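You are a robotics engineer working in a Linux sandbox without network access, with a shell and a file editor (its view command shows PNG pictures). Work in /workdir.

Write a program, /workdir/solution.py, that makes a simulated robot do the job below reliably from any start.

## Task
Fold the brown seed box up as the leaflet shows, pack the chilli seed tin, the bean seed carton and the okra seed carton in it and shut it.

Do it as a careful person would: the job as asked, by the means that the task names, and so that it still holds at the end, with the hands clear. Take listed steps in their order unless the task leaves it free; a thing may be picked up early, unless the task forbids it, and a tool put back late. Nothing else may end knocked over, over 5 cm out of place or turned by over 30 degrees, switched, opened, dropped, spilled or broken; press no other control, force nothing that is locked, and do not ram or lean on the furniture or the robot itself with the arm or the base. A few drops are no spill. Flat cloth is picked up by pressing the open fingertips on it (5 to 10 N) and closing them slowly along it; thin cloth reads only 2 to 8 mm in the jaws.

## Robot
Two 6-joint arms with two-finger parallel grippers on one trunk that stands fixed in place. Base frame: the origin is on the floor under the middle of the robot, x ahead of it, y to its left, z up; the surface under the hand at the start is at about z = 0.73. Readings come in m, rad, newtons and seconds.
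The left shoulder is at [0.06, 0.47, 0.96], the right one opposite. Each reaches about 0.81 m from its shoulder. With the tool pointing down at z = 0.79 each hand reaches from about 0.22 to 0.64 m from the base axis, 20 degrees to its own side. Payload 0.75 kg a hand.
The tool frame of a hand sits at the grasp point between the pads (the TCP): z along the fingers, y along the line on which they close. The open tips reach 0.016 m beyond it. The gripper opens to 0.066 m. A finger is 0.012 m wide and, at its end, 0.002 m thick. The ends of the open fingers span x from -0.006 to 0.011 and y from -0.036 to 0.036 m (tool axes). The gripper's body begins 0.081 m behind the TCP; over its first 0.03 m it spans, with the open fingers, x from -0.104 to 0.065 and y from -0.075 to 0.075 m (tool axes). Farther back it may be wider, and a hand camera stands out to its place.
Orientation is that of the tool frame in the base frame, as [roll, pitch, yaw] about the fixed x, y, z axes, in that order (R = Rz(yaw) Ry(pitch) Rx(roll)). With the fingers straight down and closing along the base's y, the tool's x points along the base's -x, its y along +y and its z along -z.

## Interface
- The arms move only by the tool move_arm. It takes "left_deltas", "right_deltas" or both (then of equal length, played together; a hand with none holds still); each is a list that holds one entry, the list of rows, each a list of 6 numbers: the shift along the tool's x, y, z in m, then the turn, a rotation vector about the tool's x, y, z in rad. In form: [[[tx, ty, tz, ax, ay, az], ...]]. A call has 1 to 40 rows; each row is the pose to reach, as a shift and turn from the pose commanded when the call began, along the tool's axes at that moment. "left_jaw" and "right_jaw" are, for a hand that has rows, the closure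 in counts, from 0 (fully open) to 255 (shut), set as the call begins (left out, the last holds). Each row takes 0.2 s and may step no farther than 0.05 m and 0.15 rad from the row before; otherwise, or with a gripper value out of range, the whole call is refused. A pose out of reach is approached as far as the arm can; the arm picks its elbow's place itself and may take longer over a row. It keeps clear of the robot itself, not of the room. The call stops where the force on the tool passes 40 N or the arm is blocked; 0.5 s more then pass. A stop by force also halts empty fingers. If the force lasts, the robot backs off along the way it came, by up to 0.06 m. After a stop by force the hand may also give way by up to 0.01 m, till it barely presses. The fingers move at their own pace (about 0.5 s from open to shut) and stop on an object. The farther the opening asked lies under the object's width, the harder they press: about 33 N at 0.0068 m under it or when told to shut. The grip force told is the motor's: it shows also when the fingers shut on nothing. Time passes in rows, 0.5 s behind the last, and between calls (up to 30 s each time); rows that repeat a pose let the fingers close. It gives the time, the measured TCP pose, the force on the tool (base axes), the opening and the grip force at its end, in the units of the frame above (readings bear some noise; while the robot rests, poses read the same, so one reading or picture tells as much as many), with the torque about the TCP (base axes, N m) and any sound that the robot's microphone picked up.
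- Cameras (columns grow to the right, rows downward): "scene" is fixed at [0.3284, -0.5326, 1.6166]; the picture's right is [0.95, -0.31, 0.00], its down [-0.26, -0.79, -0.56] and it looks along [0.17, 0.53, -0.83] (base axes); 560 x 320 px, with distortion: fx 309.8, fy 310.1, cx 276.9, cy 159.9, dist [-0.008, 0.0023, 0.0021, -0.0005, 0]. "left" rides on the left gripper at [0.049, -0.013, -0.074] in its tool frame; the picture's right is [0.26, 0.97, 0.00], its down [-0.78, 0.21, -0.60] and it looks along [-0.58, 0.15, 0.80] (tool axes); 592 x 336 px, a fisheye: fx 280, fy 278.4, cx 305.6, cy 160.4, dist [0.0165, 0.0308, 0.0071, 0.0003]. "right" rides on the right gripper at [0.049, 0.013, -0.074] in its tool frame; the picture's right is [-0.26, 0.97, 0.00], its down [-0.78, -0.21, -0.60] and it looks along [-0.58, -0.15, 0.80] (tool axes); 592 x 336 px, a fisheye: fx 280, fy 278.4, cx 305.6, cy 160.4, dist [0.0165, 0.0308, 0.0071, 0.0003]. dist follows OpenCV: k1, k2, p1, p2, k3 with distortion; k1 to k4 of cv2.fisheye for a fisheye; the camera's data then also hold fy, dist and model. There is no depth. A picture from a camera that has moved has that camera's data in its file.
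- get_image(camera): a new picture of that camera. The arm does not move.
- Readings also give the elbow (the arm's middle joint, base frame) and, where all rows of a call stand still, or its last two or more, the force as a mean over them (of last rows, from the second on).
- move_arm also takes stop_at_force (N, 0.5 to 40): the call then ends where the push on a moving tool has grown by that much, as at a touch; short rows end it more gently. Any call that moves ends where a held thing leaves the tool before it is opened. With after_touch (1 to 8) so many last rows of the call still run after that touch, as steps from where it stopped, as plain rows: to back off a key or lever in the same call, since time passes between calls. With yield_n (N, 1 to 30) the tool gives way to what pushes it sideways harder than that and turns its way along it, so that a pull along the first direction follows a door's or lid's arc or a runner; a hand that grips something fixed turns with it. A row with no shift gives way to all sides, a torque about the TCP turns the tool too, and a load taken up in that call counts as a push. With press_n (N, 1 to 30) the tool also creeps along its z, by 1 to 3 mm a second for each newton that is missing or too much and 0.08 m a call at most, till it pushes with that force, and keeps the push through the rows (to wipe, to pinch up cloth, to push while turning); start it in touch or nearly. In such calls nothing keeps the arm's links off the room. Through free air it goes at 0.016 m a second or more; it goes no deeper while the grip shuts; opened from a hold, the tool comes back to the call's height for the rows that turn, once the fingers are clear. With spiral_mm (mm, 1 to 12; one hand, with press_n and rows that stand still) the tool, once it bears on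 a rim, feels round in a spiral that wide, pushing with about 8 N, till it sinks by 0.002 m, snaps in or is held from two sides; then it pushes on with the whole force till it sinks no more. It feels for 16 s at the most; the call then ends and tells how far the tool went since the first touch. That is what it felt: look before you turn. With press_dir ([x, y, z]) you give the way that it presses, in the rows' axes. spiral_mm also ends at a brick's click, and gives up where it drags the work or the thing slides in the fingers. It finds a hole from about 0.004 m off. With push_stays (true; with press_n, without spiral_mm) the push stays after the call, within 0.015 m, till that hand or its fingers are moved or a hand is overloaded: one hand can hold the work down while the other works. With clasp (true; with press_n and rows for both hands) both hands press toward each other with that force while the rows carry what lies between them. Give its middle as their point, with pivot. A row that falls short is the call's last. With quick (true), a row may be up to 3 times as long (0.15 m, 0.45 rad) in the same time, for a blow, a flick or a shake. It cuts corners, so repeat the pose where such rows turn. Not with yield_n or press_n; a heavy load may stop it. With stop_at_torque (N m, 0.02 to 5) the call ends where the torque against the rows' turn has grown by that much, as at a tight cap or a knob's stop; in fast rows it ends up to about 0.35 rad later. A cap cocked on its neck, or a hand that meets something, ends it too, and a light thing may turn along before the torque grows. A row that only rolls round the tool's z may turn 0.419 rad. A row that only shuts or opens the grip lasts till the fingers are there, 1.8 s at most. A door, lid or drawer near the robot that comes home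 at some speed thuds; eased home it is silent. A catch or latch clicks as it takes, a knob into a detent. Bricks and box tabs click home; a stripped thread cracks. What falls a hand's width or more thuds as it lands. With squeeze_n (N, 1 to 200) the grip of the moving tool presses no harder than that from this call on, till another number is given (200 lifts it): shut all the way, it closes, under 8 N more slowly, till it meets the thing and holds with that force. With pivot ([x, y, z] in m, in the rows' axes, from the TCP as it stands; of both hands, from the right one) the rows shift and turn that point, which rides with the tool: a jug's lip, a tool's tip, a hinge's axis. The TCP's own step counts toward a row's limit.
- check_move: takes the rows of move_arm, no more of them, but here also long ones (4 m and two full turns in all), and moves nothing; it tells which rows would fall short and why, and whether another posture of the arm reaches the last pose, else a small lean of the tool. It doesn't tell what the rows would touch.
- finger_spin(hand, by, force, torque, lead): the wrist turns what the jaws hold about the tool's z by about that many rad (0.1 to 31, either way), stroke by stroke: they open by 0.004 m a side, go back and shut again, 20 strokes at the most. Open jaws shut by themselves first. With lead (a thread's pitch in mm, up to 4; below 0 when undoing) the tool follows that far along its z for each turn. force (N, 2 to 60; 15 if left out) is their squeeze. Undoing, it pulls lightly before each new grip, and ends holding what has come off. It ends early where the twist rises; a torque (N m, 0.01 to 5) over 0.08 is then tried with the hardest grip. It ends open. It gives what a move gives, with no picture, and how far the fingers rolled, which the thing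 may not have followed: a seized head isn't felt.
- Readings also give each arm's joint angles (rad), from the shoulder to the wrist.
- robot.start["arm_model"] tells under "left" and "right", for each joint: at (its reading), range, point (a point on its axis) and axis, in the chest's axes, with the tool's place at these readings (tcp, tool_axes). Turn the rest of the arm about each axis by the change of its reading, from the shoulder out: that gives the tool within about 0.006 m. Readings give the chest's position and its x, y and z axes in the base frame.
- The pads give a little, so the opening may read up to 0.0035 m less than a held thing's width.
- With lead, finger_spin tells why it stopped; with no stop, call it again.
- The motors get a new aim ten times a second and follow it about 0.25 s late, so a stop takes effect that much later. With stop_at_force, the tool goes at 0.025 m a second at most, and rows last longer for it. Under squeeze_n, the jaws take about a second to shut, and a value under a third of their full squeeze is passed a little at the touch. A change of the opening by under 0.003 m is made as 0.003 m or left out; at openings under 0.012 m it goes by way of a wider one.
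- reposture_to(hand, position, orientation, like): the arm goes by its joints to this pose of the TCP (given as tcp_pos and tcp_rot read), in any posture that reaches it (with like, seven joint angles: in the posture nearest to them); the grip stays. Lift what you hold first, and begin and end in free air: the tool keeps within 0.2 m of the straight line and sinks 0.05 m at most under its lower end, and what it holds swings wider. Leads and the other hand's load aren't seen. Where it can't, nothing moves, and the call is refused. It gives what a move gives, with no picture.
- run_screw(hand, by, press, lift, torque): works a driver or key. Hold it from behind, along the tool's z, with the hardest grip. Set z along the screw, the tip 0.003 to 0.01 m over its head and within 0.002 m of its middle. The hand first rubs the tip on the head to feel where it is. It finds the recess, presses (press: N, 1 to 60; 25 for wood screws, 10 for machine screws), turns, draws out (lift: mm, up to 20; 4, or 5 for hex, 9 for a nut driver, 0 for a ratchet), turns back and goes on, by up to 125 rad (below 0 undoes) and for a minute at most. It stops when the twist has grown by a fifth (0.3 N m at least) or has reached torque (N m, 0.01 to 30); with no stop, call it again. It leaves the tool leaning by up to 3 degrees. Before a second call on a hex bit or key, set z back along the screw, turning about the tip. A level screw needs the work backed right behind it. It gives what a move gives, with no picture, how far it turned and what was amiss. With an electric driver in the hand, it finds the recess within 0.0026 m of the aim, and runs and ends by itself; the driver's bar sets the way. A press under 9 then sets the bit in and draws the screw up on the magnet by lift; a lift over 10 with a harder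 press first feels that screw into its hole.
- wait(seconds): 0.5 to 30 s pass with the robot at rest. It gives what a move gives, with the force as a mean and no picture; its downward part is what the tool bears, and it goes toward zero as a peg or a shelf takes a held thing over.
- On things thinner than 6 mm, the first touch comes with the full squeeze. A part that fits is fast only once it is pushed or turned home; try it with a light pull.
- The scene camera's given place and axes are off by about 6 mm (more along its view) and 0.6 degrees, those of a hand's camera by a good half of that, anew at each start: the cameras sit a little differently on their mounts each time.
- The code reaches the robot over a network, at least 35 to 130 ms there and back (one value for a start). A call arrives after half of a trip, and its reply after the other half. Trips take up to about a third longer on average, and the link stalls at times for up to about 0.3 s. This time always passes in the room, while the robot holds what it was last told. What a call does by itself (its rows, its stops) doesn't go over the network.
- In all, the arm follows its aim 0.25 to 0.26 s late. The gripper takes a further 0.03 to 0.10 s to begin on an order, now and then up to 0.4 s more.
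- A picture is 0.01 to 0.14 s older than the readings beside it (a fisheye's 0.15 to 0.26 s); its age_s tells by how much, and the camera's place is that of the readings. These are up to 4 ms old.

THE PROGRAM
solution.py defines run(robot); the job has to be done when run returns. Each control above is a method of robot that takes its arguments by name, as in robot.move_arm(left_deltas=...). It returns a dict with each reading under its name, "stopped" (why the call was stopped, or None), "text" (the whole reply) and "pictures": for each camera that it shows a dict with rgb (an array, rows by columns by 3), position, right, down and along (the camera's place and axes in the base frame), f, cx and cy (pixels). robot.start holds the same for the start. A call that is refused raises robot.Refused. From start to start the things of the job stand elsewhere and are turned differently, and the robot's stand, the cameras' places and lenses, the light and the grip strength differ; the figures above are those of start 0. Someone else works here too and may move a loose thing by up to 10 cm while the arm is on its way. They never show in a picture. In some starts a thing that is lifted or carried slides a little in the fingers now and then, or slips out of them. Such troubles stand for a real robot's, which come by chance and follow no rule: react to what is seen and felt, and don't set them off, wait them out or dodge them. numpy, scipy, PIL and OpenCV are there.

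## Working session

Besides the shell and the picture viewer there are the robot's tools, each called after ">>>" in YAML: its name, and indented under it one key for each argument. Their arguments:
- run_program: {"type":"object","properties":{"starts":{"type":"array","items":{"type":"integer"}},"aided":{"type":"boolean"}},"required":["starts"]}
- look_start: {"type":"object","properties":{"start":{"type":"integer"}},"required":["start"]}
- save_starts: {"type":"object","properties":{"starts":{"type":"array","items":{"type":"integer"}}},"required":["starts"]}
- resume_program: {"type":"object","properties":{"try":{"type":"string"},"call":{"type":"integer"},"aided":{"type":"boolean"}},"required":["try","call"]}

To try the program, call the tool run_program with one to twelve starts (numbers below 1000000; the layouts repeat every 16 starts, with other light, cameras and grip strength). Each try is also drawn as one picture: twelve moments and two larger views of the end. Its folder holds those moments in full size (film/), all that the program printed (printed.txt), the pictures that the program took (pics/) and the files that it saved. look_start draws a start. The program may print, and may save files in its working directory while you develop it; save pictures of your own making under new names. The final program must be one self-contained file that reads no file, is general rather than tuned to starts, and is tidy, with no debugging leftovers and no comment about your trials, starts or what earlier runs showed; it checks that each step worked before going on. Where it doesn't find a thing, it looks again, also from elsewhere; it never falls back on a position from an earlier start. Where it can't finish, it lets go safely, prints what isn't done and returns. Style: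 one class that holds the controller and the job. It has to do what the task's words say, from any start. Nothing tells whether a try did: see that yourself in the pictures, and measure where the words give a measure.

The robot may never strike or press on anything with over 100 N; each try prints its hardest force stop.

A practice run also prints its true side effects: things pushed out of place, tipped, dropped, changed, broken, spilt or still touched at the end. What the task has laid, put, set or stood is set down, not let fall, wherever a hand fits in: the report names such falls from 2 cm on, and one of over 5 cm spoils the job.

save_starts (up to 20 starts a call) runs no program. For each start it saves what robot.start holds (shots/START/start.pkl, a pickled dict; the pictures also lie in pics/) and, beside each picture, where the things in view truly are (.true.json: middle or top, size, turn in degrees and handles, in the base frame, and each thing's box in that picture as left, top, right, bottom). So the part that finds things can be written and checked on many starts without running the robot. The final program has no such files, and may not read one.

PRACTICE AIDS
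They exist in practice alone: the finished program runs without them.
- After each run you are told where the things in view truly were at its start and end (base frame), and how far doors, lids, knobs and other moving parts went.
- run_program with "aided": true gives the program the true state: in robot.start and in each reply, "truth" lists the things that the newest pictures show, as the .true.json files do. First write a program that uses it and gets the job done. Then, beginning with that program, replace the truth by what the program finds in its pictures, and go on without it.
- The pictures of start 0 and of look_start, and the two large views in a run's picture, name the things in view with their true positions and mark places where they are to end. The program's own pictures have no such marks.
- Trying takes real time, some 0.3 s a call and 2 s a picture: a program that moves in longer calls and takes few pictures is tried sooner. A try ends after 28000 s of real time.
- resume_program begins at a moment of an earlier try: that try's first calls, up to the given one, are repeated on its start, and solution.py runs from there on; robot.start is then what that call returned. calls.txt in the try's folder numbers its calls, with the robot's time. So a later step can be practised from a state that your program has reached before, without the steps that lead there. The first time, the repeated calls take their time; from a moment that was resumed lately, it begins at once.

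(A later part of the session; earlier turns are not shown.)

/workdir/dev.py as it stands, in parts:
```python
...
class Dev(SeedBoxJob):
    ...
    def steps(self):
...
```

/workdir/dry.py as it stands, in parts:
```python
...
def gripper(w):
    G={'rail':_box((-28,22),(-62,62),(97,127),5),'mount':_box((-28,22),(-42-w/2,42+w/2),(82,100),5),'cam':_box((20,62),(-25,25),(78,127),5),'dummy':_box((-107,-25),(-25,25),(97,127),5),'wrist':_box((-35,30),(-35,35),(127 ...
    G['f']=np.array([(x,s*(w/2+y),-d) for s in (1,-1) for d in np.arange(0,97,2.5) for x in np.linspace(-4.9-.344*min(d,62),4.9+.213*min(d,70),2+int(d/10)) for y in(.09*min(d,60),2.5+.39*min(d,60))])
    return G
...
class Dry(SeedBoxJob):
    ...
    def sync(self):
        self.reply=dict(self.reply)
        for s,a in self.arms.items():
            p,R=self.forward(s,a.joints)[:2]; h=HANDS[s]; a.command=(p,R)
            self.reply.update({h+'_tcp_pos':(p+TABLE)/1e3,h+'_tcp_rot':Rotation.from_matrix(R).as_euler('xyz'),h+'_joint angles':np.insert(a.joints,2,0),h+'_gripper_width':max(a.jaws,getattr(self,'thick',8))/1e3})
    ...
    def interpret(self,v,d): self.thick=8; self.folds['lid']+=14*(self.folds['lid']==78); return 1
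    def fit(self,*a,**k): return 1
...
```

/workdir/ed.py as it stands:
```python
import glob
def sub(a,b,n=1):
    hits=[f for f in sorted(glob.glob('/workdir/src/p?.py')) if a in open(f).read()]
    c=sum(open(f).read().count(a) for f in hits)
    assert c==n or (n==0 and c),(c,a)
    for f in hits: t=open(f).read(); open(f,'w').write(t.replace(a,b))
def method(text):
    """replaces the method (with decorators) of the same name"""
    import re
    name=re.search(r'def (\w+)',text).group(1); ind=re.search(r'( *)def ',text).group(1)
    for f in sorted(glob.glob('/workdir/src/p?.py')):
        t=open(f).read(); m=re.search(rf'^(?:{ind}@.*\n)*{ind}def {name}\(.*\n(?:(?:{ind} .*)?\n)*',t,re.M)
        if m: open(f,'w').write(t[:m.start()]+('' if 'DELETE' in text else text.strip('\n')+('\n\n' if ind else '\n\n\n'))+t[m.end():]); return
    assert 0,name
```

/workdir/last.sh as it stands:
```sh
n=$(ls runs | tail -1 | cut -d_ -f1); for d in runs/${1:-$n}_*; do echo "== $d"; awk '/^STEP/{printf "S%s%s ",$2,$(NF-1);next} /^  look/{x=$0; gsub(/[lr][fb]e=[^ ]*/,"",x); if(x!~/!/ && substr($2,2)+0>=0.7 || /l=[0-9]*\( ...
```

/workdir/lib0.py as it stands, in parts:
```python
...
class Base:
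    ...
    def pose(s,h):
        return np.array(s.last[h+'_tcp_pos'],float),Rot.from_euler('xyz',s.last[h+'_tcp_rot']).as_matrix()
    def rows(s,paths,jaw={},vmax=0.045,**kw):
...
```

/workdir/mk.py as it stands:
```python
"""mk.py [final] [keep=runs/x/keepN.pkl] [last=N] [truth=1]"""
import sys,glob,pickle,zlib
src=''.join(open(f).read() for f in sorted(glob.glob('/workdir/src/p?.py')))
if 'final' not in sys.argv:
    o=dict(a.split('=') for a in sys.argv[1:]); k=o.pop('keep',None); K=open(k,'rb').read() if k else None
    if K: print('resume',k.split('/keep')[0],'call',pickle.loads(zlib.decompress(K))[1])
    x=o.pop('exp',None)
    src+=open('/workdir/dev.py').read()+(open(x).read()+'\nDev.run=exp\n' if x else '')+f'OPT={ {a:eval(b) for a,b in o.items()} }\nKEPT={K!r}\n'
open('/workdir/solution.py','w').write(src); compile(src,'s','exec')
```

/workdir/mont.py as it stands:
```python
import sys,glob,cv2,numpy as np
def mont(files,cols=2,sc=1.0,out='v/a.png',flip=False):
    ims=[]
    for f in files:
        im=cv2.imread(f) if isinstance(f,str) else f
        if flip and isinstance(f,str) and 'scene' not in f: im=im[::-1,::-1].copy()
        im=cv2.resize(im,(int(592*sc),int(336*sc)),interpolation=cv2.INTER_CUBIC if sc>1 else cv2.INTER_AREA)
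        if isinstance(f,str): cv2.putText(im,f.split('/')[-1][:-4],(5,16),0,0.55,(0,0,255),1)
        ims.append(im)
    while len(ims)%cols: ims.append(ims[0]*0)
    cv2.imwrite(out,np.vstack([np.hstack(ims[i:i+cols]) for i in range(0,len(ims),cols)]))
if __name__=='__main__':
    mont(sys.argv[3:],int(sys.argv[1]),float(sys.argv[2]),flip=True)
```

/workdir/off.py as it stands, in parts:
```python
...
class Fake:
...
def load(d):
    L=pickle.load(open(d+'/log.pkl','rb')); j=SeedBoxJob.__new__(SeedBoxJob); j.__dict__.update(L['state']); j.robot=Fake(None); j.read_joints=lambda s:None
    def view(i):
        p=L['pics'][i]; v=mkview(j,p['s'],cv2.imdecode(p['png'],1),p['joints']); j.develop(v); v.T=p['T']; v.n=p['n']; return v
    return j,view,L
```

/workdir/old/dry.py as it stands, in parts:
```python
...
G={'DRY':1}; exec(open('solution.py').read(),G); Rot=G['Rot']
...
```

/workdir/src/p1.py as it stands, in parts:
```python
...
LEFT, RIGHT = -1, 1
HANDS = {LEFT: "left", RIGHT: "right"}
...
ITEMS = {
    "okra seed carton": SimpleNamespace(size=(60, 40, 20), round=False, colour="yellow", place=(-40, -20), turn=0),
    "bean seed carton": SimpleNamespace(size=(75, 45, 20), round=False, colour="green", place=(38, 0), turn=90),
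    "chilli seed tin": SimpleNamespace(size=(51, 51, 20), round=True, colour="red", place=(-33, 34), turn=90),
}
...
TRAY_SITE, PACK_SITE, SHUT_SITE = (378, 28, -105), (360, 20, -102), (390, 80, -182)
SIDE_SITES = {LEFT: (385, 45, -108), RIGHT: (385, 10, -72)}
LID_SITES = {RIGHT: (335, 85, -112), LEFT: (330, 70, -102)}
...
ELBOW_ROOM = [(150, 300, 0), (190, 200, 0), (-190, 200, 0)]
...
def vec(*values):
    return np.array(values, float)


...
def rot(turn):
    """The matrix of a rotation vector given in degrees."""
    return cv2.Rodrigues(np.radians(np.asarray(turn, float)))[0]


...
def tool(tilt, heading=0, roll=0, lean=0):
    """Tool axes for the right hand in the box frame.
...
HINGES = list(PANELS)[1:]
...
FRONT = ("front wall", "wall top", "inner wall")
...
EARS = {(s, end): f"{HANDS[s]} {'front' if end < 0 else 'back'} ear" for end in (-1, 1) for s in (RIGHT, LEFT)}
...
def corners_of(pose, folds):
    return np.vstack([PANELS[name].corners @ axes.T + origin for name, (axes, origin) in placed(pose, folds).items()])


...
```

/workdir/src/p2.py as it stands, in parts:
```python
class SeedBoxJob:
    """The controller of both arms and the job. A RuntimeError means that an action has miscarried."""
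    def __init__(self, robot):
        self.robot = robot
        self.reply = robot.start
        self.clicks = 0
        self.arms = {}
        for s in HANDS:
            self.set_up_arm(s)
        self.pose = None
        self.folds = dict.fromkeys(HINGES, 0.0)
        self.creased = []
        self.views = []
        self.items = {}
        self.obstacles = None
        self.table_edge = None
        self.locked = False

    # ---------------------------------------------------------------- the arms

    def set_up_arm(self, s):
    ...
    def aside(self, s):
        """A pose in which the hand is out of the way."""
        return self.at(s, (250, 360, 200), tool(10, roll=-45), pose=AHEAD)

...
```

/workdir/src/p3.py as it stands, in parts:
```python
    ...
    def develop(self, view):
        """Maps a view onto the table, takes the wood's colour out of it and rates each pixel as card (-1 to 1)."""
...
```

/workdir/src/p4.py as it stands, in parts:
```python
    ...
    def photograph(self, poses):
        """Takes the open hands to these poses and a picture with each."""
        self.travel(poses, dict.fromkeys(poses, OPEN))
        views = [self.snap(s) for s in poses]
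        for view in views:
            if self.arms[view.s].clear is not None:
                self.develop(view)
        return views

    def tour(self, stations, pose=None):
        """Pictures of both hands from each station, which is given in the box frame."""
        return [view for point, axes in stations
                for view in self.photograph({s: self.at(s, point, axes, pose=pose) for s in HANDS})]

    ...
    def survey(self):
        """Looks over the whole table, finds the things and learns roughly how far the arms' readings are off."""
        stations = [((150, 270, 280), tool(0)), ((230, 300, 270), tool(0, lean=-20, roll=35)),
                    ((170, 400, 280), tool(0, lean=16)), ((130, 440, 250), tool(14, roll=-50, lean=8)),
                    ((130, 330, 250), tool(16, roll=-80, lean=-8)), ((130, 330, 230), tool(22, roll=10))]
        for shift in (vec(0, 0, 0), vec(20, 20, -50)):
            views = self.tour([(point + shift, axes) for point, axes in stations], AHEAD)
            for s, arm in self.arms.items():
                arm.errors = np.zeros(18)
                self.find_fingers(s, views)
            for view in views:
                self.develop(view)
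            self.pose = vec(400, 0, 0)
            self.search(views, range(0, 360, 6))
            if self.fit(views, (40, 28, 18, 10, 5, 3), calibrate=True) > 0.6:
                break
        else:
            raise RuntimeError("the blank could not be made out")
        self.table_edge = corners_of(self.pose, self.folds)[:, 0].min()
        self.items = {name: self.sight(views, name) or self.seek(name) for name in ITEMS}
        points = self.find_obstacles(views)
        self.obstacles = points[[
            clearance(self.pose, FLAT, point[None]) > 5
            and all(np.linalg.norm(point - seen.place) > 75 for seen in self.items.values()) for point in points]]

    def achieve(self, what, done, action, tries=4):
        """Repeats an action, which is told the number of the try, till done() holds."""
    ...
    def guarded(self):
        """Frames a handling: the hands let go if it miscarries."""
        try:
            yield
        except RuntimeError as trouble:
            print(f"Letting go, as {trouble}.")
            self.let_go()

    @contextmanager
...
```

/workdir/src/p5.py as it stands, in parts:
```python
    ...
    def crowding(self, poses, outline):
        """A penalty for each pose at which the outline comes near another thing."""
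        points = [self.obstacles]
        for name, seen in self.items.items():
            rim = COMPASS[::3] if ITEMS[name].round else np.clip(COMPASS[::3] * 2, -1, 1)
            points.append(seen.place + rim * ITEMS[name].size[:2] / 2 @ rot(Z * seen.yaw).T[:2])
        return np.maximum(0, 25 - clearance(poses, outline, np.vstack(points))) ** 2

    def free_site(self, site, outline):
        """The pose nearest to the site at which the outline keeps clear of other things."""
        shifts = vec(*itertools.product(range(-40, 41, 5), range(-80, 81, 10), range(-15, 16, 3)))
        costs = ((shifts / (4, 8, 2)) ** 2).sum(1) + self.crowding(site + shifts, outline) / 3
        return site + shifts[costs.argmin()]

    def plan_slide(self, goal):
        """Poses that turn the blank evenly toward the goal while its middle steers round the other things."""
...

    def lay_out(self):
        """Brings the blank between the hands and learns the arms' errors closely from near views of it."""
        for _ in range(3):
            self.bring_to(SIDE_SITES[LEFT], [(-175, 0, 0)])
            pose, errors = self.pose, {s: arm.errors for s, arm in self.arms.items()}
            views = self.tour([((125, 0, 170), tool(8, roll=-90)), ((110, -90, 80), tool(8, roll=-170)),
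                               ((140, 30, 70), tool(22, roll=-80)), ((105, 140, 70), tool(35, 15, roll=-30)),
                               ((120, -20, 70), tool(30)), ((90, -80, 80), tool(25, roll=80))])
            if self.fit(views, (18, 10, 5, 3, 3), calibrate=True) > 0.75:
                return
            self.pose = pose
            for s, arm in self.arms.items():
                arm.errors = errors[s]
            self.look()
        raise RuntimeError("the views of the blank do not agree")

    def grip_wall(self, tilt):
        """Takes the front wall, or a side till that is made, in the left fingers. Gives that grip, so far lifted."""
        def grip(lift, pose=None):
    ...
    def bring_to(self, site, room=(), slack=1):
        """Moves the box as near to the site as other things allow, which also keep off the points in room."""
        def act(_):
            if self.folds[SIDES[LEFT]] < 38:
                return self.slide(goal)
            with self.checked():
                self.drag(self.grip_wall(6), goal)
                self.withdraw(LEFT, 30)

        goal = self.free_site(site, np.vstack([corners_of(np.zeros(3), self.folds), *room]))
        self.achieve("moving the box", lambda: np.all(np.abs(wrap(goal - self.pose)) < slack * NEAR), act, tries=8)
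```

View /workdir/v/a.png

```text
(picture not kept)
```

```bash
cd /workdir; nproc; sed -n '69,$p' dry.py; time python3 dry.py 3 | cut -c1-130 | head -70
```

```text
2
if __name__=='__main__':
    o=dict(a.split('=') for a in sys.argv[1:] if '=' in a)
    for k in [int(a) for a in sys.argv[1:] if a.isdigit()]:
        j=Dry(Fake(pickle.load(open(f'shots/{k}/start.pkl','rb')))); j.k=k; j.t=j.n=j.np=0; print('LAYOUT',k)
        for name,f in j.steps()[:int(o.get('last',99))+1]:
            try: f()
            except RuntimeError as e: print('FAIL',name,e); break
            if 'last' not in o: print(name,f't={j.t:.0f} n={j.n} pics={j.np}',j.pose)
LAYOUT 3
    [347.57  58.95 -45.9 ] 0
finding the things t=0 n=0 pics=0 [347.57  58.95 -45.9 ]
   slid [ 377.57   48.95 -103.22] goal [ 385.   45. -108.] clear [16. 25.] 16.0
   slid [ 385.   45. -108.] goal [ 385.   45. -108.] clear [25. 25.] 25.0
laying the blank out t=60 n=22 pics=16 [ 385.   45. -108.]
folding the sides t=243 n=78 pics=30 [ 378.   28. -105.]
folding the ears t=382 n=122 pics=38 [ 378.   28. -105.]
    raise_front:1099 GAP22
    raise_front:1100 GAP19
folding the front wall t=425 n=137 pics=40 [ 378.   28. -105.]
locking the inner wall t=516 n=167 pics=44 [ 378.   28. -105.]
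    float_lid:1218 l:far580
folding the flap and the wings t=702 n=218 pics=56 [ 330.   70. -102.]
folding the back wall t=768 n=236 pics=60 [ 360.   20. -102.]
packing the okra seed carton t=794 n=247 pics=64 [ 360.   20. -102.]
packing the bean seed carton t=822 n=258 pics=68 [ 360.   20. -102.]
packing the chilli seed tin t=848 n=269 pics=72 [ 360.   20. -102.]
    close_lid:1471 l:dummy:z
    close_lid:1472 l:dummy:z
    set_back_wall:1421 r:cam:f r:cam:l r:dummy:f r:dummy:l r:dummy:lw r:mount:f r:mount:l r:rail:f r:rail:l r:wrist:f r:wrist:l
    set_back_wall:1422 r:cam:f r:cam:l r:dummy:f r:dummy:l r:dummy:lw r:mount:f r:mount:l r:rail:f r:rail:l r:wrist:f r:wrist:l
    lower_lid:1428 r:cam:f r:cam:l r:mount:f r:mount:l
    lower_lid:1429 r:cam:f r:cam:l r:dummy:f r:dummy:l r:dummy:lw r:mount:f r:mount:l r:rail:f r:rail:l r:wrist:f r:wrist:l
    tuck_flap:1448 r:mount:l
    press_lid:1458 r:mount:f r:rail:f
shutting the box t=943 n=293 pics=76 [ 390.   80. -182.]
real	0m21.605s
user	0m22.677s
sys	0m0.207s
```

```bash
cd /workdir && cat > t10.py <<'E'
from dry import *
REC={}
class R(Dry):
    key=None
    def bring_to(self,site,room=(),slack=1):
        who=traceback.extract_stack()[-2].name
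        self.key=(tuple(site),who); self.pose=vec(*site)
    def look(self,*a,**k): self.interpret(0,0); self.views=[]; self.folds['lid']+=80*(self.key[1]=='close_lid'); self.folds['back wall']+=56*(self.key[1]=='close_lid')
    def play(self,rows,jaws,settle,**k):
        SeedBoxJob.play(self,rows,jaws,settle,**k); self.sync()
        tr=traceback.extract_stack()[-2].name=='travel'
        if self.key[1]=='pack': return
        for s in rows:
            for p,A,_ in rows[s][-1:] if tr else rows[s][::-2]:
                if np.linalg.norm(p-self.aside(s)[0])<1: continue
                B=rot(Z*self.pose[2]); o=vec(*self.pose[:2],0); G=np.vstack(list(gripper(round(self.arms[s].jaws)).values()))[::7]@A.T+p
                REC.setdefault(self.key,[]).append((s,(p-200*A[:,2]-o)@B,((G-o)@B)[G[:,2]<100]))
j=R(Fake(pickle.load(open('shots/3/start.pkl','rb')))); j.k=3; j.t=j.n=j.np=0
for n,f in j.steps():
    try: f()
    except Exception as e: print(n,repr(e))
for (site,who),L in REC.items():
    print(who,site)
    for dx in (0,-25,-50):
        o=f'  dx{dx:4d} '
        for dy,da in ((0,0),(-40,0),(40,0),(0,-10),(0,10)):
            P=vec(*site)+(dx,dy,da); B=rot(Z*P[2]); c=vec(*P[:2],0)
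            far={s:max(np.linalg.norm(B@w+c-j.arms[s].points[1]) for h,w,_ in L if h==s) for s in HANDS}
            o+=f'| {far[-1]:.0f} {far[1]:.0f} x{min((G@B.T+c)[:,0].min(initial=999) for _,_,G in L):.0f} '
        print(o)
print(j.arms[1].points, np.linalg.norm(np.diff(j.arms[1].points[[1,2,4]],axis=0),axis=1))
E
python3 t10.py
```

```text
    [347.57  58.95 -45.9 ] 0
lay_out (385, 45, -108)
  dx   0 | 558 483 x232 | 577 453 x232 | 541 514 x232 | 597 477 x221 | 517 495 x247 
  dx -25 | 536 469 x207 | 556 438 x207 | 518 501 x207 | 575 465 x196 | 494 479 x222 
  dx -50 | 514 456 x182 | 535 424 x182 | 495 489 x182 | 554 457 x171 | 472 465 x197 
raise_side (385, 45, -108)
  dx   0 | 467 517 x302 | 492 485 x302 | 444 550 x302 | 493 514 x293 | 444 524 x313 
  dx -25 | 447 503 x277 | 474 470 x277 | 423 537 x277 | 473 501 x268 | 424 509 x288 
  dx -50 | 428 490 x252 | 456 456 x252 | 403 525 x252 | 453 489 x243 | 406 496 x263 
raise_side (385, 10, -72)
  dx   0 | 473 502 x304 | 505 476 x304 | 443 530 x304 | 481 480 x314 | 469 527 x297 
  dx -25 | 458 484 x279 | 491 457 x279 | 427 513 x279 | 465 462 x289 | 454 508 x272 
  dx -50 | 444 467 x254 | 477 439 x254 | 411 497 x254 | 450 445 x264 | 441 491 x247 
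act (378, 28, -105)
  dx   0 | 466 454 x265 | 493 423 x265 | 442 486 x265 | 491 447 x235 | 445 467 x298 
  dx -25 | 448 439 x240 | 475 407 x240 | 422 472 x240 | 471 433 x210 | 426 451 x273 
  dx -50 | 429 425 x215 | 458 392 x215 | 403 459 x215 | 453 420 x185 | 409 436 x248 
fold_ear (378, 28, -105)
  dx   0 | 560 532 x209 | 585 511 x209 | 536 554 x209 | 586 526 x195 | 532 574 x217 
  dx -25 | 540 511 x184 | 566 489 x184 | 516 542 x184 | 567 516 x170 | 512 553 x192 
  dx -50 | 521 495 x159 | 548 468 x159 | 496 532 x159 | 548 507 x145 | 493 533 x167 
raise_front (378, 28, -105)
  dx   0 | 387 553 x201 | 413 517 x201 | 365 589 x201 | 418 565 x229 | 363 542 x179 
  dx -25 | 368 542 x176 | 395 506 x176 | 344 579 x176 | 397 554 x204 | 344 531 x154 
  dx -50 | 349 533 x151 | 377 496 x151 | 323 570 x151 | 377 545 x179 | 327 521 x129 
crease_wall_top (378, 28, -105)
  dx   0 | 540 483 x218 | 568 457 x218 | 514 511 x218 | 558 459 x228 | 523 511 x211 
  dx -25 | 523 465 x193 | 551 438 x193 | 495 494 x193 | 540 441 x203 | 505 493 x186 
  dx -50 | 506 448 x168 | 535 420 x168 | 477 478 x168 | 523 425 x178 | 488 475 x161 
lock_front (378, 28, -105)
  dx   0 | 457 498 x212 | 489 468 x212 | 426 530 x212 | 462 490 x227 | 454 510 x203 
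  dx -25 | 442 483 x187 | 475 452 x187 | 410 516 x187 | 447 475 x202 | 440 494 x178 
  dx -50 | 428 469 x162 | 462 436 x162 | 395 503 x162 | 432 462 x177 | 427 480 x153 
float_lid (335, 85, -112)
  dx   0 | 580 550 x233 | 607 530 x233 | 553 571 x233 | 595 502 x242 | 561 607 x228 
  dx -25 | 562 529 x208 | 590 508 x208 | 535 551 x208 | 578 486 x217 | 543 586 x203 
  dx -50 | 544 508 x183 | 573 487 x183 | 516 531 x183 | 561 470 x192 | 525 565 x178 
fold_wing (335, 85, -112)
  dx   0 | 518 529 x372 | 545 504 x372 | 493 556 x372 | 537 487 x323 | 497 573 x399 
  dx -25 | 499 510 x347 | 527 484 x347 | 473 538 x347 | 519 468 x298 | 478 554 x374 
  dx -50 | 481 492 x322 | 510 465 x322 | 454 520 x322 | 501 451 x273 | 460 535 x349 
fold_wing (330, 70, -102)
  dx   0 | 557 551 x393 | 579 523 x393 | 537 581 x393 | 590 521 x376 | 521 582 x408 
  dx -25 | 536 534 x368 | 559 505 x368 | 516 565 x368 | 570 505 x351 | 500 565 x383 
  dx -50 | 515 518 x343 | 539 488 x343 | 494 549 x343 | 550 489 x326 | 479 549 x358 
raise_back (360, 20, -102)
  dx   0 | 451 534 x266 | 483 517 x266 | 421 554 x266 | 458 483 x280 | 448 584 x253 
  dx -25 | 437 512 x241 | 470 494 x241 | 405 533 x241 | 443 462 x255 | 434 562 x228 
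  dx -50 | 424 491 x216 | 457 472 x216 | 391 512 x216 | 429 440 x230 | 422 541 x203 
close_lid (390, 80, -182)
  dx   0 | 435 534 x315 | 460 503 x315 | 412 566 x315 | 453 523 x254 | 419 549 x292 
  dx -25 | 416 519 x290 | 442 487 x290 | 392 552 x290 | 434 509 x229 | 401 533 x267 
  dx -50 | 398 505 x265 | 425 472 x265 | 372 539 x265 | 415 496 x204 | 383 518 x242 
[[  59.9 -470.1  181.9]
 [  59.9 -470.1  230. ]
 [ 128.9 -411.7  522.2]
 [ 281.2 -283.   506.4]
 [ 357.3 -218.6  498.5]
 [ 356.4 -219.3  393.7]] [305.86 300.03]
```

```bash
cd /workdir && cat > t11.py <<'E'
from off import *
LY=pickle.load(open('layouts.pkl','rb')); O=pickle.load(open('obs2.pkl','rb'))
j=SeedBoxJob.__new__(SeedBoxJob)
F0=dict.fromkeys(HINGES,0.); F1={**F0,'left side':88,'right side':88}; F2={**F1,**dict.fromkeys(EARS.values(),88),**dict(zip(FRONT,(90,82,98)))}; F3={**F2,'flap':64,'left wing':92,'right wing':92}
S=[(SIDE_SITES[-1],F0,[(-175,0,0)]),(SIDE_SITES[1],F0,[(175,0,0)]),(TRAY_SITE,F1,[]),(LID_SITES[1],F2,ELBOW_ROOM),(LID_SITES[-1],F2,ELBOW_ROOM),(PACK_SITE,F3,ELBOW_ROOM[1:2])]
for k,T in LY.items():
    it={n:SimpleNamespace(place=vec(*T[n]['centre'][:2],0)*1e3,yaw=T[n]['yaw']) for n in ITEMS}; o=f'{k:2d}'
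    for site,F,room in S:
        out=np.vstack([corners_of(np.zeros(3),F),*room])
        j.items=it; j.obstacles=np.zeros((0,3)); a=25-np.sqrt(j.crowding(vec(*site),out))
        j.items={}; j.obstacles=O.get(k,np.zeros((0,3))); b=25-np.sqrt(j.crowding(vec(*site),out))
        j.items=it; sh=j.free_site(site,out)-site
        o+=f' |{a:3.0f}{b:4.0f} '+(','.join(f'{x:.0f}' for x in sh) if sh.any() else '').ljust(11)
    print(o)
E
python3 t11.py
```

```text
 0 | 25  25             | 25  25             | 25  25             | 25  25             | 25  25             | 25  25            
 1 | 25  25             | 25  25             | 25  25             | 25  25             | 25  25             | 25  25            
 2 | 25   7 -5,-10,-6   | 21  11 -10,10,3    | 25  13 -10,0,0     | 25  25             | 25  25             | 25  25            
 3 | 25  21 -5,0,0      | 25  23             | 25  25             | 25  25             | 25  25             | 25  25            
 4 | 25  17 0,0,-3      | 25  13 -5,-10,-3   | 25  24             | 25  25             | 25  25             | 25  25            
 5 | 25  25             | 25  25             | 25  25             | 25  25             | 25  25             | 25  25            
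 6 | 25  25             | 25  25             | 25  25             | 25  25             | 25  25             | 25  25            
 7 | 25 -31 -40,40,3    | 25 -26 -20,20,12   | 25 -28 -35,40,0    | 25  20 -5,0,0      | 25  21 -5,0,0      | 25  11 -10,10,0   
 8 | 25  25             | 25  25             | 25  25             | 25  25             | 25  25             | 25  25            
 9 | 25  25             | 25  25             | 25  25             | 25  25             | 25  25             | 25  25            
10 | 25  25             | 25  25             | 25  25             | 25  25             | 25  25             | 25  25            
11 | 25  25             | 25  25             | 25  25             | 25  25             | 25  25             | 24  25            
12 | 25  25             | 25  25             | 25  25             | 25  25             | 25  25             | 25  25            
13 | 25  25             | 25  25             | 25  25             | 25  25             | 25  25             | 25  25            
14 | 25  25             | 25  25             | 25  25             | 25  25             | 25  25             | 25  25            
15 | 25  25             | 25  25             | 25  25             | 25  25             | 25  25             | 25  25            
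```

```bash
cd /workdir && cat > e1.py <<'E'
from ed import *
sub('''        self.table_edge = corners_of(self.pose, self.folds)[:, 0].min()
''','''        for view in views:
            self.develop(view)
        self.table_edge = corners_of(self.pose, self.folds)[:, 0].min()
''')
method('''
    def free_site(self, site, outline):
        """The pose at which the outline best keeps clear of other things, as near to the site as the arms need it."""
        shifts = vec(*itertools.product(range(-35, 1, 5), range(-10, 21, 10), [0]))
        costs = ((shifts / 5) ** 2).sum(1) + self.crowding(site + shifts, outline) / 10
        return site + shifts[costs.argmin()]
''')
sub('''        self.achieve("moving the box", lambda''','''        if self.fell_short:
            goal, slack, self.fell_short = (goal + site) / 2, 0.6, False
        self.achieve("moving the box", lambda''')
sub('''        """Moves the box as near to the site as other things allow, which also keep off the points in room."""
''','''        """Moves the box as near to the site as other things allow, which also keep off the points in room.

        After a hand has fallen short of a pose, the box is set more nearly where the arms reach best.
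        """
''')
sub('''        self.locked = False

    # ---''','''        self.locked = False
        self.fell_short = False

    # ---''')
sub('''            print(f"Letting go, as {trouble}.")
''','''            print(f"Letting go, as {trouble}.")
            self.fell_short = "reach" in str(trouble)
''')
method('''
    def lay_out(self):
        """Brings the blank between the hands and learns the arms' errors closely from near views of it."""
        stations = [((125, 0, 170), tool(8, roll=-90)), ((110, -90, 80), tool(8, roll=-170)),
                    ((140, 30, 70), tool(22, roll=-80)), ((105, 140, 70), tool(35, 15, roll=-30)),
                    ((120, -20, 70), tool(30)), ((90, -80, 80), tool(25, roll=80))]
        for _ in range(3):
            self.bring_to(SIDE_SITES[LEFT], [(-175, 0, 0)])
            pose, errors = self.pose, {s: arm.errors for s, arm in self.arms.items()}
            with self.guarded():
                if self.fit(self.tour(stations), (18, 10, 5, 3, 3), calibrate=True) > 0.75:
                    return
            self.pose = pose
            for s, arm in self.arms.items():
                arm.errors = errors[s]
            self.look()
        raise RuntimeError("the views of the blank do not agree")
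''')
E
python3 e1.py; python3 t11.py | sed -n '3,5p;8p'; python3 dry.py 7 | tail -1; python3 mk.py
```

```text
 2 | 25   7 -15,0,0     | 21  11 -10,0,0     | 25  13 -10,0,0     | 25  25             | 25  25             | 25  25            
 3 | 25  21 -5,0,0      | 25  23             | 25  25             | 25  25             | 25  25             | 25  25            
 4 | 25  17 -5,0,0      | 25  13 -10,0,0     | 25  24             | 25  25             | 25  25             | 25  25            
 7 | 25 -31 -35,10,0    | 25 -26 -35,0,0     | 25 -28 -35,10,0    | 25  20 -5,0,0      | 25  21 -5,0,0      | 25  11 -10,0,0    
shutting the box t=925 n=285 pics=74 [ 390.   80. -182.]
```

>>> run_program:
  starts: [343,359,338,339]
  aided: true

```text
start 343: the program ran to its end; ended at 1195 s after 474 calls; force stops 1, the hardest at 40 N; side effects: none; picture: runs/086_start343/film.png
truly, at the start (base frame, m): brown seed box middle [0.357, 0.065, 0.731], turned -161.0 degrees; chilli seed tin middle [0.34, 0.349, 0.74], turned -95.0 degrees; brown seed box inside top [0.357, 0.064, 0.733], turned -161.0 degrees; bean seed carton middle [0.326, -0.299, 0.74], turned -108.0 degrees; okra seed carton middle [0.411, -0.292, 0.74], turned -90.0 degrees; brown seed box lid flap middle [0.446, -0.192, 0.731], turned to -0.0 degrees (shut 90.0, open 0.0); brown seed box lid middle [0.417, -0.111, 0.731], turned to -0.0 degrees (shut 90.0, open 0.0); brown seed box right lid wing middle [0.319, -0.148, 0.731], turned to 0.0 degrees (shut 90.0, open 0.0); brown seed box front wall middle [0.325, 0.156, 0.731], turned to -0.0 degrees (shut 90.0, open 0.0); brown seed box left lid wing middle [0.518, -0.079, 0.731], turned to 0.0 degrees (shut 90.0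, open 0.0); brown seed box wall top middle [0.316, 0.182, 0.731], turned to -0.0 degrees (shut 90.0, open 0.0); brown seed box inner wall middle [0.308, 0.207, 0.731], turned to 0.0 degrees (shut 90.0, open 0.0); brown seed box right front ear middle [0.216, 0.12, 0.731], turned to -0.0 degrees (shut 90.0, open 0.0); brown seed box right side middle [0.247, 0.027, 0.731], turned to 0.0 degrees (shut 90.0, open 0.0); brown seed box back wall middle [0.388, -0.025, 0.731], turned to -0.0 degrees (shut 90.0, open 0.0); brown seed box left front ear middle [0.434, 0.195, 0.731], turned to -0.0 degrees (shut 90.0, open 0.0)
truly, at the end (base frame, m): brown seed box wall top middle [0.39, 0.148, 0.78], turned to 80.5 degrees (shut 90.0, open 0.0); brown seed box back wall middle [0.39, 0.007, 0.756], turned to 87.5 degrees (shut 90.0, open 0.0); brown seed box front wall middle [0.39, 0.152, 0.756], turned to 89.5 degrees (shut 90.0, open 0.0); brown seed box inner wall middle [0.39, 0.145, 0.757], turned to 98.5 degrees (shut 90.0, open 0.0); brown seed box lid flap middle [0.39, 0.14, 0.755], turned to 85.1 degrees (shut 90.0, open 0.0); brown seed box lid middle [0.39, 0.073, 0.777], turned to 94.5 degrees (shut 90.0, open 0.0); brown seed box right lid wing middle [0.304, 0.075, 0.759], turned to 94.2 degrees (shut 90.0, open 0.0); brown seed box left side middle [0.481, 0.08, 0.756], turned to 90.1 degrees (shut 90.0, open 0.0); brown seed box right side middle [0.298, 0.08, 0.756], turned to 89.8 degrees (shut 90.0, open 0.0); box leaflet middle [0.782, 0.14, 0.867], turned -103.0 degrees
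truly, parts that move: brown seed box lid flap turns from 90 (shut) to 0 (open) degrees: -0 at the start, -0 to 109.4 on the way, 85.1 at the end; brown seed box lid turns from 90 (shut) to 0 (open) degrees: -0 at the start, -0 to 94.5 on the way, 94.5 at the end; brown seed box right lid wing turns from 90 (shut) to 0 (open) degrees: 0 at the start, 0 to 165 on the way, 94.2 at the end; brown seed box front wall turns from 90 (shut) to 0 (open) degrees: -0 at the start, -0.1 to 90 on the way, 89.5 at the end; brown seed box left lid wing turns from 90 (shut) to 0 (open) degrees: 0 at the start, 0 to 164.5 on the way, 94.8 at the end; brown seed box wall top turns from 90 (shut) to 0 (open) degrees: -0 at the start, -0.1 to 97.8 on the way, 80.5 at the end; brown seed box inner wall turns from 90 (shut) to 0 (open) degrees: 0 at the start, 0 to 109.9 on the way, 98.5 at the end; brown seed box right front ear turns from 90 (shut) to 0 (open) degrees: -0 at the start, -32.7 to 153.6 on the way, 89.6 at the end

start 359: the program ran to its end; ended at 1190 s after 476 calls; force stops 0; side effects: none; picture: runs/086_start359/film.png
truly, at the start (base frame, m): brown seed box middle [0.357, 0.065, 0.731], turned -161.0 degrees; chilli seed tin middle [0.34, 0.349, 0.74], turned -95.0 degrees; brown seed box inside top [0.357, 0.064, 0.733], turned -161.0 degrees; bean seed carton middle [0.326, -0.299, 0.74], turned -108.0 degrees; okra seed carton middle [0.411, -0.292, 0.74], turned -90.0 degrees; brown seed box front wall middle [0.325, 0.156, 0.731], turned to -0.0 degrees (shut 90.0, open 0.0); brown seed box wall top middle [0.316, 0.182, 0.731], turned to -0.0 degrees (shut 90.0, open 0.0); brown seed box inner wall middle [0.308, 0.207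, 0.731], turned to 0.0 degrees (shut 90.0, open 0.0); brown seed box right side middle [0.247, 0.027, 0.731], turned to 0.0 degrees (shut 90.0, open 0.0); brown seed box right front ear middle [0.216, 0.12, 0.731], turned to -0.0 degrees (shut 90.0, open 0.0); brown seed box left side middle [0.466, 0.103, 0.731], turned to 0.0 degrees (shut 90.0, open 0.0); brown seed box left front ear middle [0.434, 0.195, 0.731], turned to -0.0 degrees (shut 90.0, open 0.0); brown seed box back wall middle [0.388, -0.025, 0.731], turned to -0.0 degrees (shut 90.0, open 0.0); brown seed box right lid wing middle [0.319, -0.148, 0.731], turned to 0.0 degrees (shut 90.0, open 0.0); brown seed box right back ear middle [0.279, -0.062, 0.731], turned to 0.0 degrees (shut 90.0, open 0.0); brown seed box left back ear middle [0.497, 0.013, 0.731], turned to 0.0 degrees (shut 90.0, open 0.0)
truly, at the end (base frame, m): brown seed box middle [0.39, 0.08, 0.731], turned 179.0 degrees; brown seed box inside top [0.39, 0.078, 0.733], turned 179.0 degrees; brown seed box wall top middle [0.391, 0.148, 0.78], turned to 81.0 degrees (shut 90.0, open 0.0); brown seed box back wall middle [0.389, 0.007, 0.756], turned to 87.5 degrees (shut 90.0, open 0.0); brown seed box front wall middle [0.391, 0.152, 0.756], turned to 89.5 degrees (shut 90.0, open 0.0); brown seed box inner wall middle [0.391, 0.145, 0.757], turned to 98.1 degrees (shut 90.0, open 0.0); brown seed box lid flap middle [0.391, 0.14, 0.755], turned to 85.4 degrees (shut 90.0, open 0.0); brown seed box lid middle [0.39, 0.073, 0.777], turned to 94.4 degrees (shut 90.0, open 0.0); brown seed box left side middle [0.482, 0.078, 0.756], turned to 89.8 degrees (shut 90.0, open 0.0); brown seed box right side middle [0.298, 0.082,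 0.756], turned to 89.5 degrees (shut 90.0, open 0.0); box leaflet middle [0.78, 0.14, 0.867], turned -104.0 degrees
truly, parts that move: brown seed box front wall turns from 90 (shut) to 0 (open) degrees: -0 at the start, -0.2 to 90.2 on the way, 89.5 at the end; brown seed box wall top turns from 90 (shut) to 0 (open) degrees: -0 at the start, -0 to 97.6 on the way, 81 at the end; brown seed box inner wall turns from 90 (shut) to 0 (open) degrees: 0 at the start, 0 to 109.5 on the way, 98.1 at the end; brown seed box right side turns from 90 (shut) to 0 (open) degrees: 0 at the start, 0 to 149.5 on the way, 89.5 at the end; brown seed box right front ear turns from 90 (shut) to 0 (open) degrees: -0 at the start, -33.2 to 152.8 on the way, 89.6 at the end; brown seed box left side turns from 90 (shut) to 0 (open) degrees: 0 at the start, 0 to 148.7 on the way, 89.8 at the end; brown seed box left front ear turns from 90 (shut) to 0 (open) degrees: -0 at the start, -29.4 to 148.2 on the way, 89.6 at the end; brown seed box back wall turns from 90 (shut) to 0 (open) degrees: -0 at the start, -2.7 to 90.5 on the way, 87.5 at the end

start 338: the program ran to its end; ended at 1021 s after 401 calls; force stops 0; side effects: none; picture: runs/086_start338/film.png
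truly, at the start (base frame, m): brown seed box middle [0.3, 0.098, 0.731], turned -50.0 degrees; chilli seed tin middle [0.334, 0.417, 0.74], turned -92.0 degrees; brown seed box inside top [0.301, 0.099, 0.733], turned -50.0 degrees; bean seed carton middle [0.289, -0.208, 0.74], turned -99.0 degrees; okra seed carton middle [0.383, -0.216, 0.74], turned -76.0 degrees; brown seed box right front ear middle [0.3, -0.053, 0.731], turned to -0.0 degrees (shut 90.0, open 0.0); brown seed box right side middle [0.375, 0.01, 0.731], turned to 0.0 degrees (shut 90.0, open 0.0); brown seed box left lid wing middle [0.376, 0.301, 0.731], turned to 0.0 degrees (shut 90.0, open 0.0); brown seed box lid middle [0.441, 0.219, 0.731], turned to -0.0 degrees (shut 90.0, open 0.0); brown seed box front wall middle [0.227, 0.036, 0.731], turned to -0.0 degrees (shut 90.0, open 0.0); brown seed box left back ear middle [0.297, 0.248, 0.731], turned to 0.0 degrees (shut 90.0, open 0.0); brown seed box wall top middle [0.206, 0.019, 0.731], turned to -0.0 degrees (shut 90.0, open 0.0); brown seed box lid flap middle [0.507, 0.275, 0.731], turned to -0.0 degrees (shut 90.0, open 0.0); brown seed box right back ear middle [0.447, 0.072, 0.731], turned to 0.0 degrees (shut 90.0, open 0.0); brown seed box inner wall middle [0.185, 0.001, 0.731], turned to -0.0 degrees (shut 90.0, open 0.0); brown seed box back wall middle [0.373, 0.16, 0.731], turned to -0.0 degrees (shut 90.0, open 0.0)
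truly, at the end (base frame, m): brown seed box wall top middle [0.389, 0.154, 0.78], turned to 80.4 degrees (shut 90.0, open 0.0); brown seed box front wall middle [0.389, 0.157, 0.756], turned to 89.5 degrees (shut 90.0, open 0.0); brown seed box back wall middle [0.388, 0.013, 0.756], turned to 87.5 degrees (shut 90.0, open 0.0); brown seed box inner wall middle [0.389, 0.15, 0.757], turned to 98.6 degrees (shut 90.0, open 0.0); brown seed box lid flap middle [0.389, 0.146, 0.755], turned to 85.0 degrees (shut 90.0, open 0.0); brown seed box lid middle [0.388, 0.079, 0.777], turned to 94.7 degrees (shut 90.0, open 0.0); brown seed box right lid wing middle [0.303, 0.081, 0.759], turned to 95.7 degrees (shut 90.0, open 0.0); brown seed box left side middle [0.48, 0.085, 0.756], turned to 89.9 degrees (shut 90.0, open 0.0); brown seed box right side middle [0.297, 0.086, 0.756], turned to 89.7 degrees (shut 90.0, open 0.0); box leaflet middle [0.781, 0.211, 0.867], turned -94.0 degrees; blue cloth middle [0.489, -0.389, 0.747], its own corners [[0.475, -0.384, 0.731], [0.542, -0.405, 0.731], [0.606, -0.356, 0.731], [0.414, -0.334, 0.731]], 28% lying open
truly, parts that move: brown seed box right front ear turns from 90 (shut) to 0 (open) degrees: -0 at the start, -37.5 to 148.7 on the way, 89.6 at the end; brown seed box right side turns from 90 (shut) to 0 (open) degrees: 0 at the start, 0 to 150.5 on the way, 89.7 at the end; brown seed box left lid wing turns from 90 (shut) to 0 (open) degrees: 0 at the start, 0 to 168.7 on the way, 96.7 at the end; brown seed box lid turns from 90 (shut) to 0 (open) degrees: -0 at the start, -0 to 94.7 on the way, 94.7 at the end; brown seed box front wall turns from 90 (shut) to 0 (open) degrees: -0 at the start, -0 to 90.2 on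 the way, 89.5 at the end; brown seed box left back ear turns from 90 (shut) to 0 (open) degrees: 0 at the start, -39 to 147.3 on the way, 89.4 at the end; brown seed box wall top turns from 90 (shut) to 0 (open) degrees: -0 at the start, -0 to 96.6 on the way, 80.4 at the end; brown seed box lid flap turns from 90 (shut) to 0 (open) degrees: -0 at the start, -0 to 112 on the way, 85 at the end

start 339: the program ran to its end; ended at 1005 s after 402 calls; force stops 0; side effects: none; picture: runs/086_start339/film.png
truly, at the start (base frame, m): brown seed box middle [0.348, 0.059, 0.731], turned -46.0 degrees; chilli seed tin middle [0.336, 0.298, 0.74], turned -112.0 degrees; brown seed box inside top [0.349, 0.06, 0.733], turned -46.0 degrees; bean seed carton middle [0.29, -0.266, 0.74], turned -103.0 degrees; okra seed carton middle [0.384, -0.312, 0.74], turned -104.0 degrees; brown seed box left side middle [0.267, 0.142, 0.731], turned to 0.0 degrees (shut 90.0, open 0.0); brown seed box left front ear middle [0.197, 0.074, 0.731], turned to -0.0 degrees (shut 90.0, open 0.0); brown seed box front wall middle [0.279, -0.008, 0.731], turned to -0.0 degrees (shut 90.0, open 0.0); brown seed box wall top middle [0.259, -0.027, 0.731], turned to -0.0 degrees (shut 90.0, open 0.0); brown seed box right front ear middle [0.358, -0.092, 0.731], turned to -0.0 degrees (shut 90.0, open 0.0); brown seed box left back ear middle [0.336, 0.208, 0.731], turned to 0.0 degrees (shut 90.0, open 0.0); brown seed box inner wall middle [0.24, -0.045, 0.731], turned to 0.0 degrees (shut 90.0, open 0.0); brown seed box back wall middle [0.416, 0.126, 0.731], turned to -0.0 degrees (shut 90.0, open 0.0); brown seed box right side middle [0.428, -0.024, 0.731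], turned to 0.0 degrees (shut 90.0, open 0.0); brown seed box left lid wing middle [0.41, 0.266, 0.731], turned to 0.0 degrees (shut 90.0, open 0.0); brown seed box right back ear middle [0.496, 0.042, 0.731], turned to 0.0 degrees (shut 90.0, open 0.0)
truly, at the end (base frame, m): brown seed box wall top middle [0.396, 0.151, 0.78], turned to 80.4 degrees (shut 90.0, open 0.0); brown seed box front wall middle [0.396, 0.154, 0.756], turned to 89.5 degrees (shut 90.0, open 0.0); brown seed box inner wall middle [0.396, 0.147, 0.757], turned to 98.6 degrees (shut 90.0, open 0.0); brown seed box back wall middle [0.395, 0.01, 0.756], turned to 87.5 degrees (shut 90.0, open 0.0); brown seed box lid flap middle [0.396, 0.143, 0.755], turned to 85.2 degrees (shut 90.0, open 0.0); brown seed box lid middle [0.395, 0.076, 0.777], turned to 94.5 degrees (shut 90.0, open 0.0); brown seed box left side middle [0.487, 0.082, 0.756], turned to 89.8 degrees (shut 90.0, open 0.0); brown seed box right side middle [0.304, 0.084, 0.756], turned to 89.6 degrees (shut 90.0, open 0.0); box leaflet middle [0.774, -0.065, 0.867], turned -101.0 degrees
truly, parts that move: brown seed box left side turns from 90 (shut) to 0 (open) degrees: 0 at the start, 0 to 148.7 on the way, 89.8 at the end; brown seed box left front ear turns from 90 (shut) to 0 (open) degrees: -0 at the start, -29.5 to 148.5 on the way, 89.6 at the end; brown seed box front wall turns from 90 (shut) to 0 (open) degrees: -0 at the start, -0 to 90.2 on the way, 89.5 at the end; brown seed box wall top turns from 90 (shut) to 0 (open) degrees: -0 at the start, -0 to 96.9 on the way, 80.4 at the end; brown seed box right front ear turns from 90 (shut) to 0 (open) degrees: -0 at the start, -30.1 to 148.4 on the way,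 89.6 at the end; brown seed box left back ear turns from 90 (shut) to 0 (open) degrees: 0 at the start, -30.1 to 148.1 on the way, 89.4 at the end; brown seed box inner wall turns from 90 (shut) to 0 (open) degrees: 0 at the start, 0 to 110.3 on the way, 98.6 at the end; brown seed box back wall turns from 90 (shut) to 0 (open) degrees: -0 at the start, -2.6 to 90.5 on the way, 87.5 at the end
```

```bash
cd /workdir && sh last.sh
```

```text
== runs/086_start338
S0#0 
  cal q0.96 #18 [305.1  92.4 309.8] err [ 5.1 -5.6 -0.2]
S1#18 
  cal q0.94 #56 [374.6  42.4 252.1] err [ 1.6 -3.6 -0.9]
S2#56 S3#129 S4#185 S5#203 S6#238 S7#305 S8#328 S9#343 S10#358 S11#373 
The box is folded, packed and shut.
END 401 1021.0 fw=90 wt=80 iw=99 bw=88 l=95 f=85 ls=90 lfe=90 lbe=89 lw=97 rs=90 rfe=90 rbe=89 rw=96
== runs/086_start339
S0#0 
  cal q1.00 #18 [341.7  56.6 313.8] err [-6.3 -2.4 -0.2]
S1#18 
  cal q0.91 #56 [378.   43.  251.1] err [-6.   1.   0.1]
S2#56 S3#129 S4#185 S5#203 S6#238 S7#305 S8#328 S9#343 S10#358 S11#373 
The box is folded, packed and shut.
END 402 1005.2 fw=90 wt=80 iw=99 bw=88 l=94 f=85 ls=90 lfe=90 lbe=89 lw=95 rs=90 rfe=90 rbe=89 rw=96
== runs/086_start343
S0#0 
  cal q0.98 #18 [355.2  70.6 199.2] err [-1.8  5.6  0.2]
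S1#18 
Letting go, as stopped in row 34 (left hand):  40 N
  look0 q0.06 #28 [357.6  75.1 215.7] err [ 21.6  14.1 -29.3]
  cal q0.90 #56 [351.1  52.  251.8] err [-0.9  4.  -0.2]
S2#56 S3#129 
  NOTE #132 ["right hand out of reach, approached as far as the arm can: row 2 (row 2: the arm would meet the robot's body; short by 0.005 m and 0.0 rad)"]
Letting go, as right hand out of reach, approached as far as the arm can: row 2 (row 2: the arm would meet the robot's body; short by 0.005 m and 0.0 rad).
S4#210 
  NOTE #216 ["left hand out of reach, approached as far as the arm can: row 3 (row 3: the arm would meet the robot's body; short by 0.005 m and 0.0 rad)"]
Letting go, as left hand out of reach, approached as far as the arm can: row 3 (row 3: the arm would meet the robot's body; short by 0.005 m and 0.0 rad).
S5#247 
  NOTE #275 ["left hand out of reach, approached as far as the arm can: row 3 (row 3: the arm would meet the robot's body; short by 0.015 m and 0.0 rad)"]
Letting go, as left hand out of reach, approached as far as the arm can: row 3 (row 3: the arm would meet the robot's body; short by 0.015 m and 0.0 rad).
  look23 q0.84 #279 [ 328.1    4.5 -103.3] err [-0.9  3.5 -0.3] fw=48(44) wt=65(45)! iw=55(1)!
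S6#310 S7#377 S8#400 S9#415 S10#430 S11#445 
The box is folded, packed and shut.
END 474 1194.7 fw=90 wt=80 iw=98 bw=88 l=94 f=85 ls=90 lfe=90 lbe=89 lw=95 rs=90 rfe=90 rbe=89 rw=94
== runs/086_start359
S0#0 
  cal q0.99 #18 [355.6  68.7 199.1] err [-1.4  3.7  0.1]
S1#18 
  cal q0.87 #56 [351.8  54.7 252.2] err [-2.2  4.7  0.2]
S2#56 S3#129 
  NOTE #132 ["right hand out of reach, approached as far as the arm can: row 3 (row 3: the arm would meet the robot's body; short by 0.018 m and 0.0 rad)"]
Letting go, as right hand out of reach, approached as far as the arm can: row 3 (row 3: the arm would meet the robot's body; short by 0.018 m and 0.0 rad).
S4#210 
  NOTE #216 ["left hand out of reach, approached as far as the arm can: row 5 (row 5: the arm would meet the robot's body; short by 0.003 m and 0.0 rad)"]
Letting go, as left hand out of reach, approached as far as the arm can: row 5 (row 5: the arm would meet the robot's body; short by 0.003 m and 0.0 rad).
S5#247 
  NOTE #275 ["left hand out of reach, approached as far as the arm can: row 2 (row 2: the arm would meet the robot's body; short by 0.009 m and 0.0 rad)"]
Letting go, as left hand out of reach, approached as far as the arm can: row 2 (row 2: the arm would meet the robot's body; short by 0.009 m and 0.0 rad).
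  look22 q0.86 #279 [ 329.4    3.8 -103.9] err [-0.6  4.8  0.1] fw=49(45) wt=63(46)! iw=59(1)!
S6#312 S7#379 S8#402 S9#417 S10#432 S11#447 
The box is folded, packed and shut.
END 476 1189.7 fw=90 wt=81 iw=98 bw=88 l=94 f=85 ls=90 lfe=90 lbe=89 lw=94 rs=90 rfe=90 rbe=89 rw=96
```

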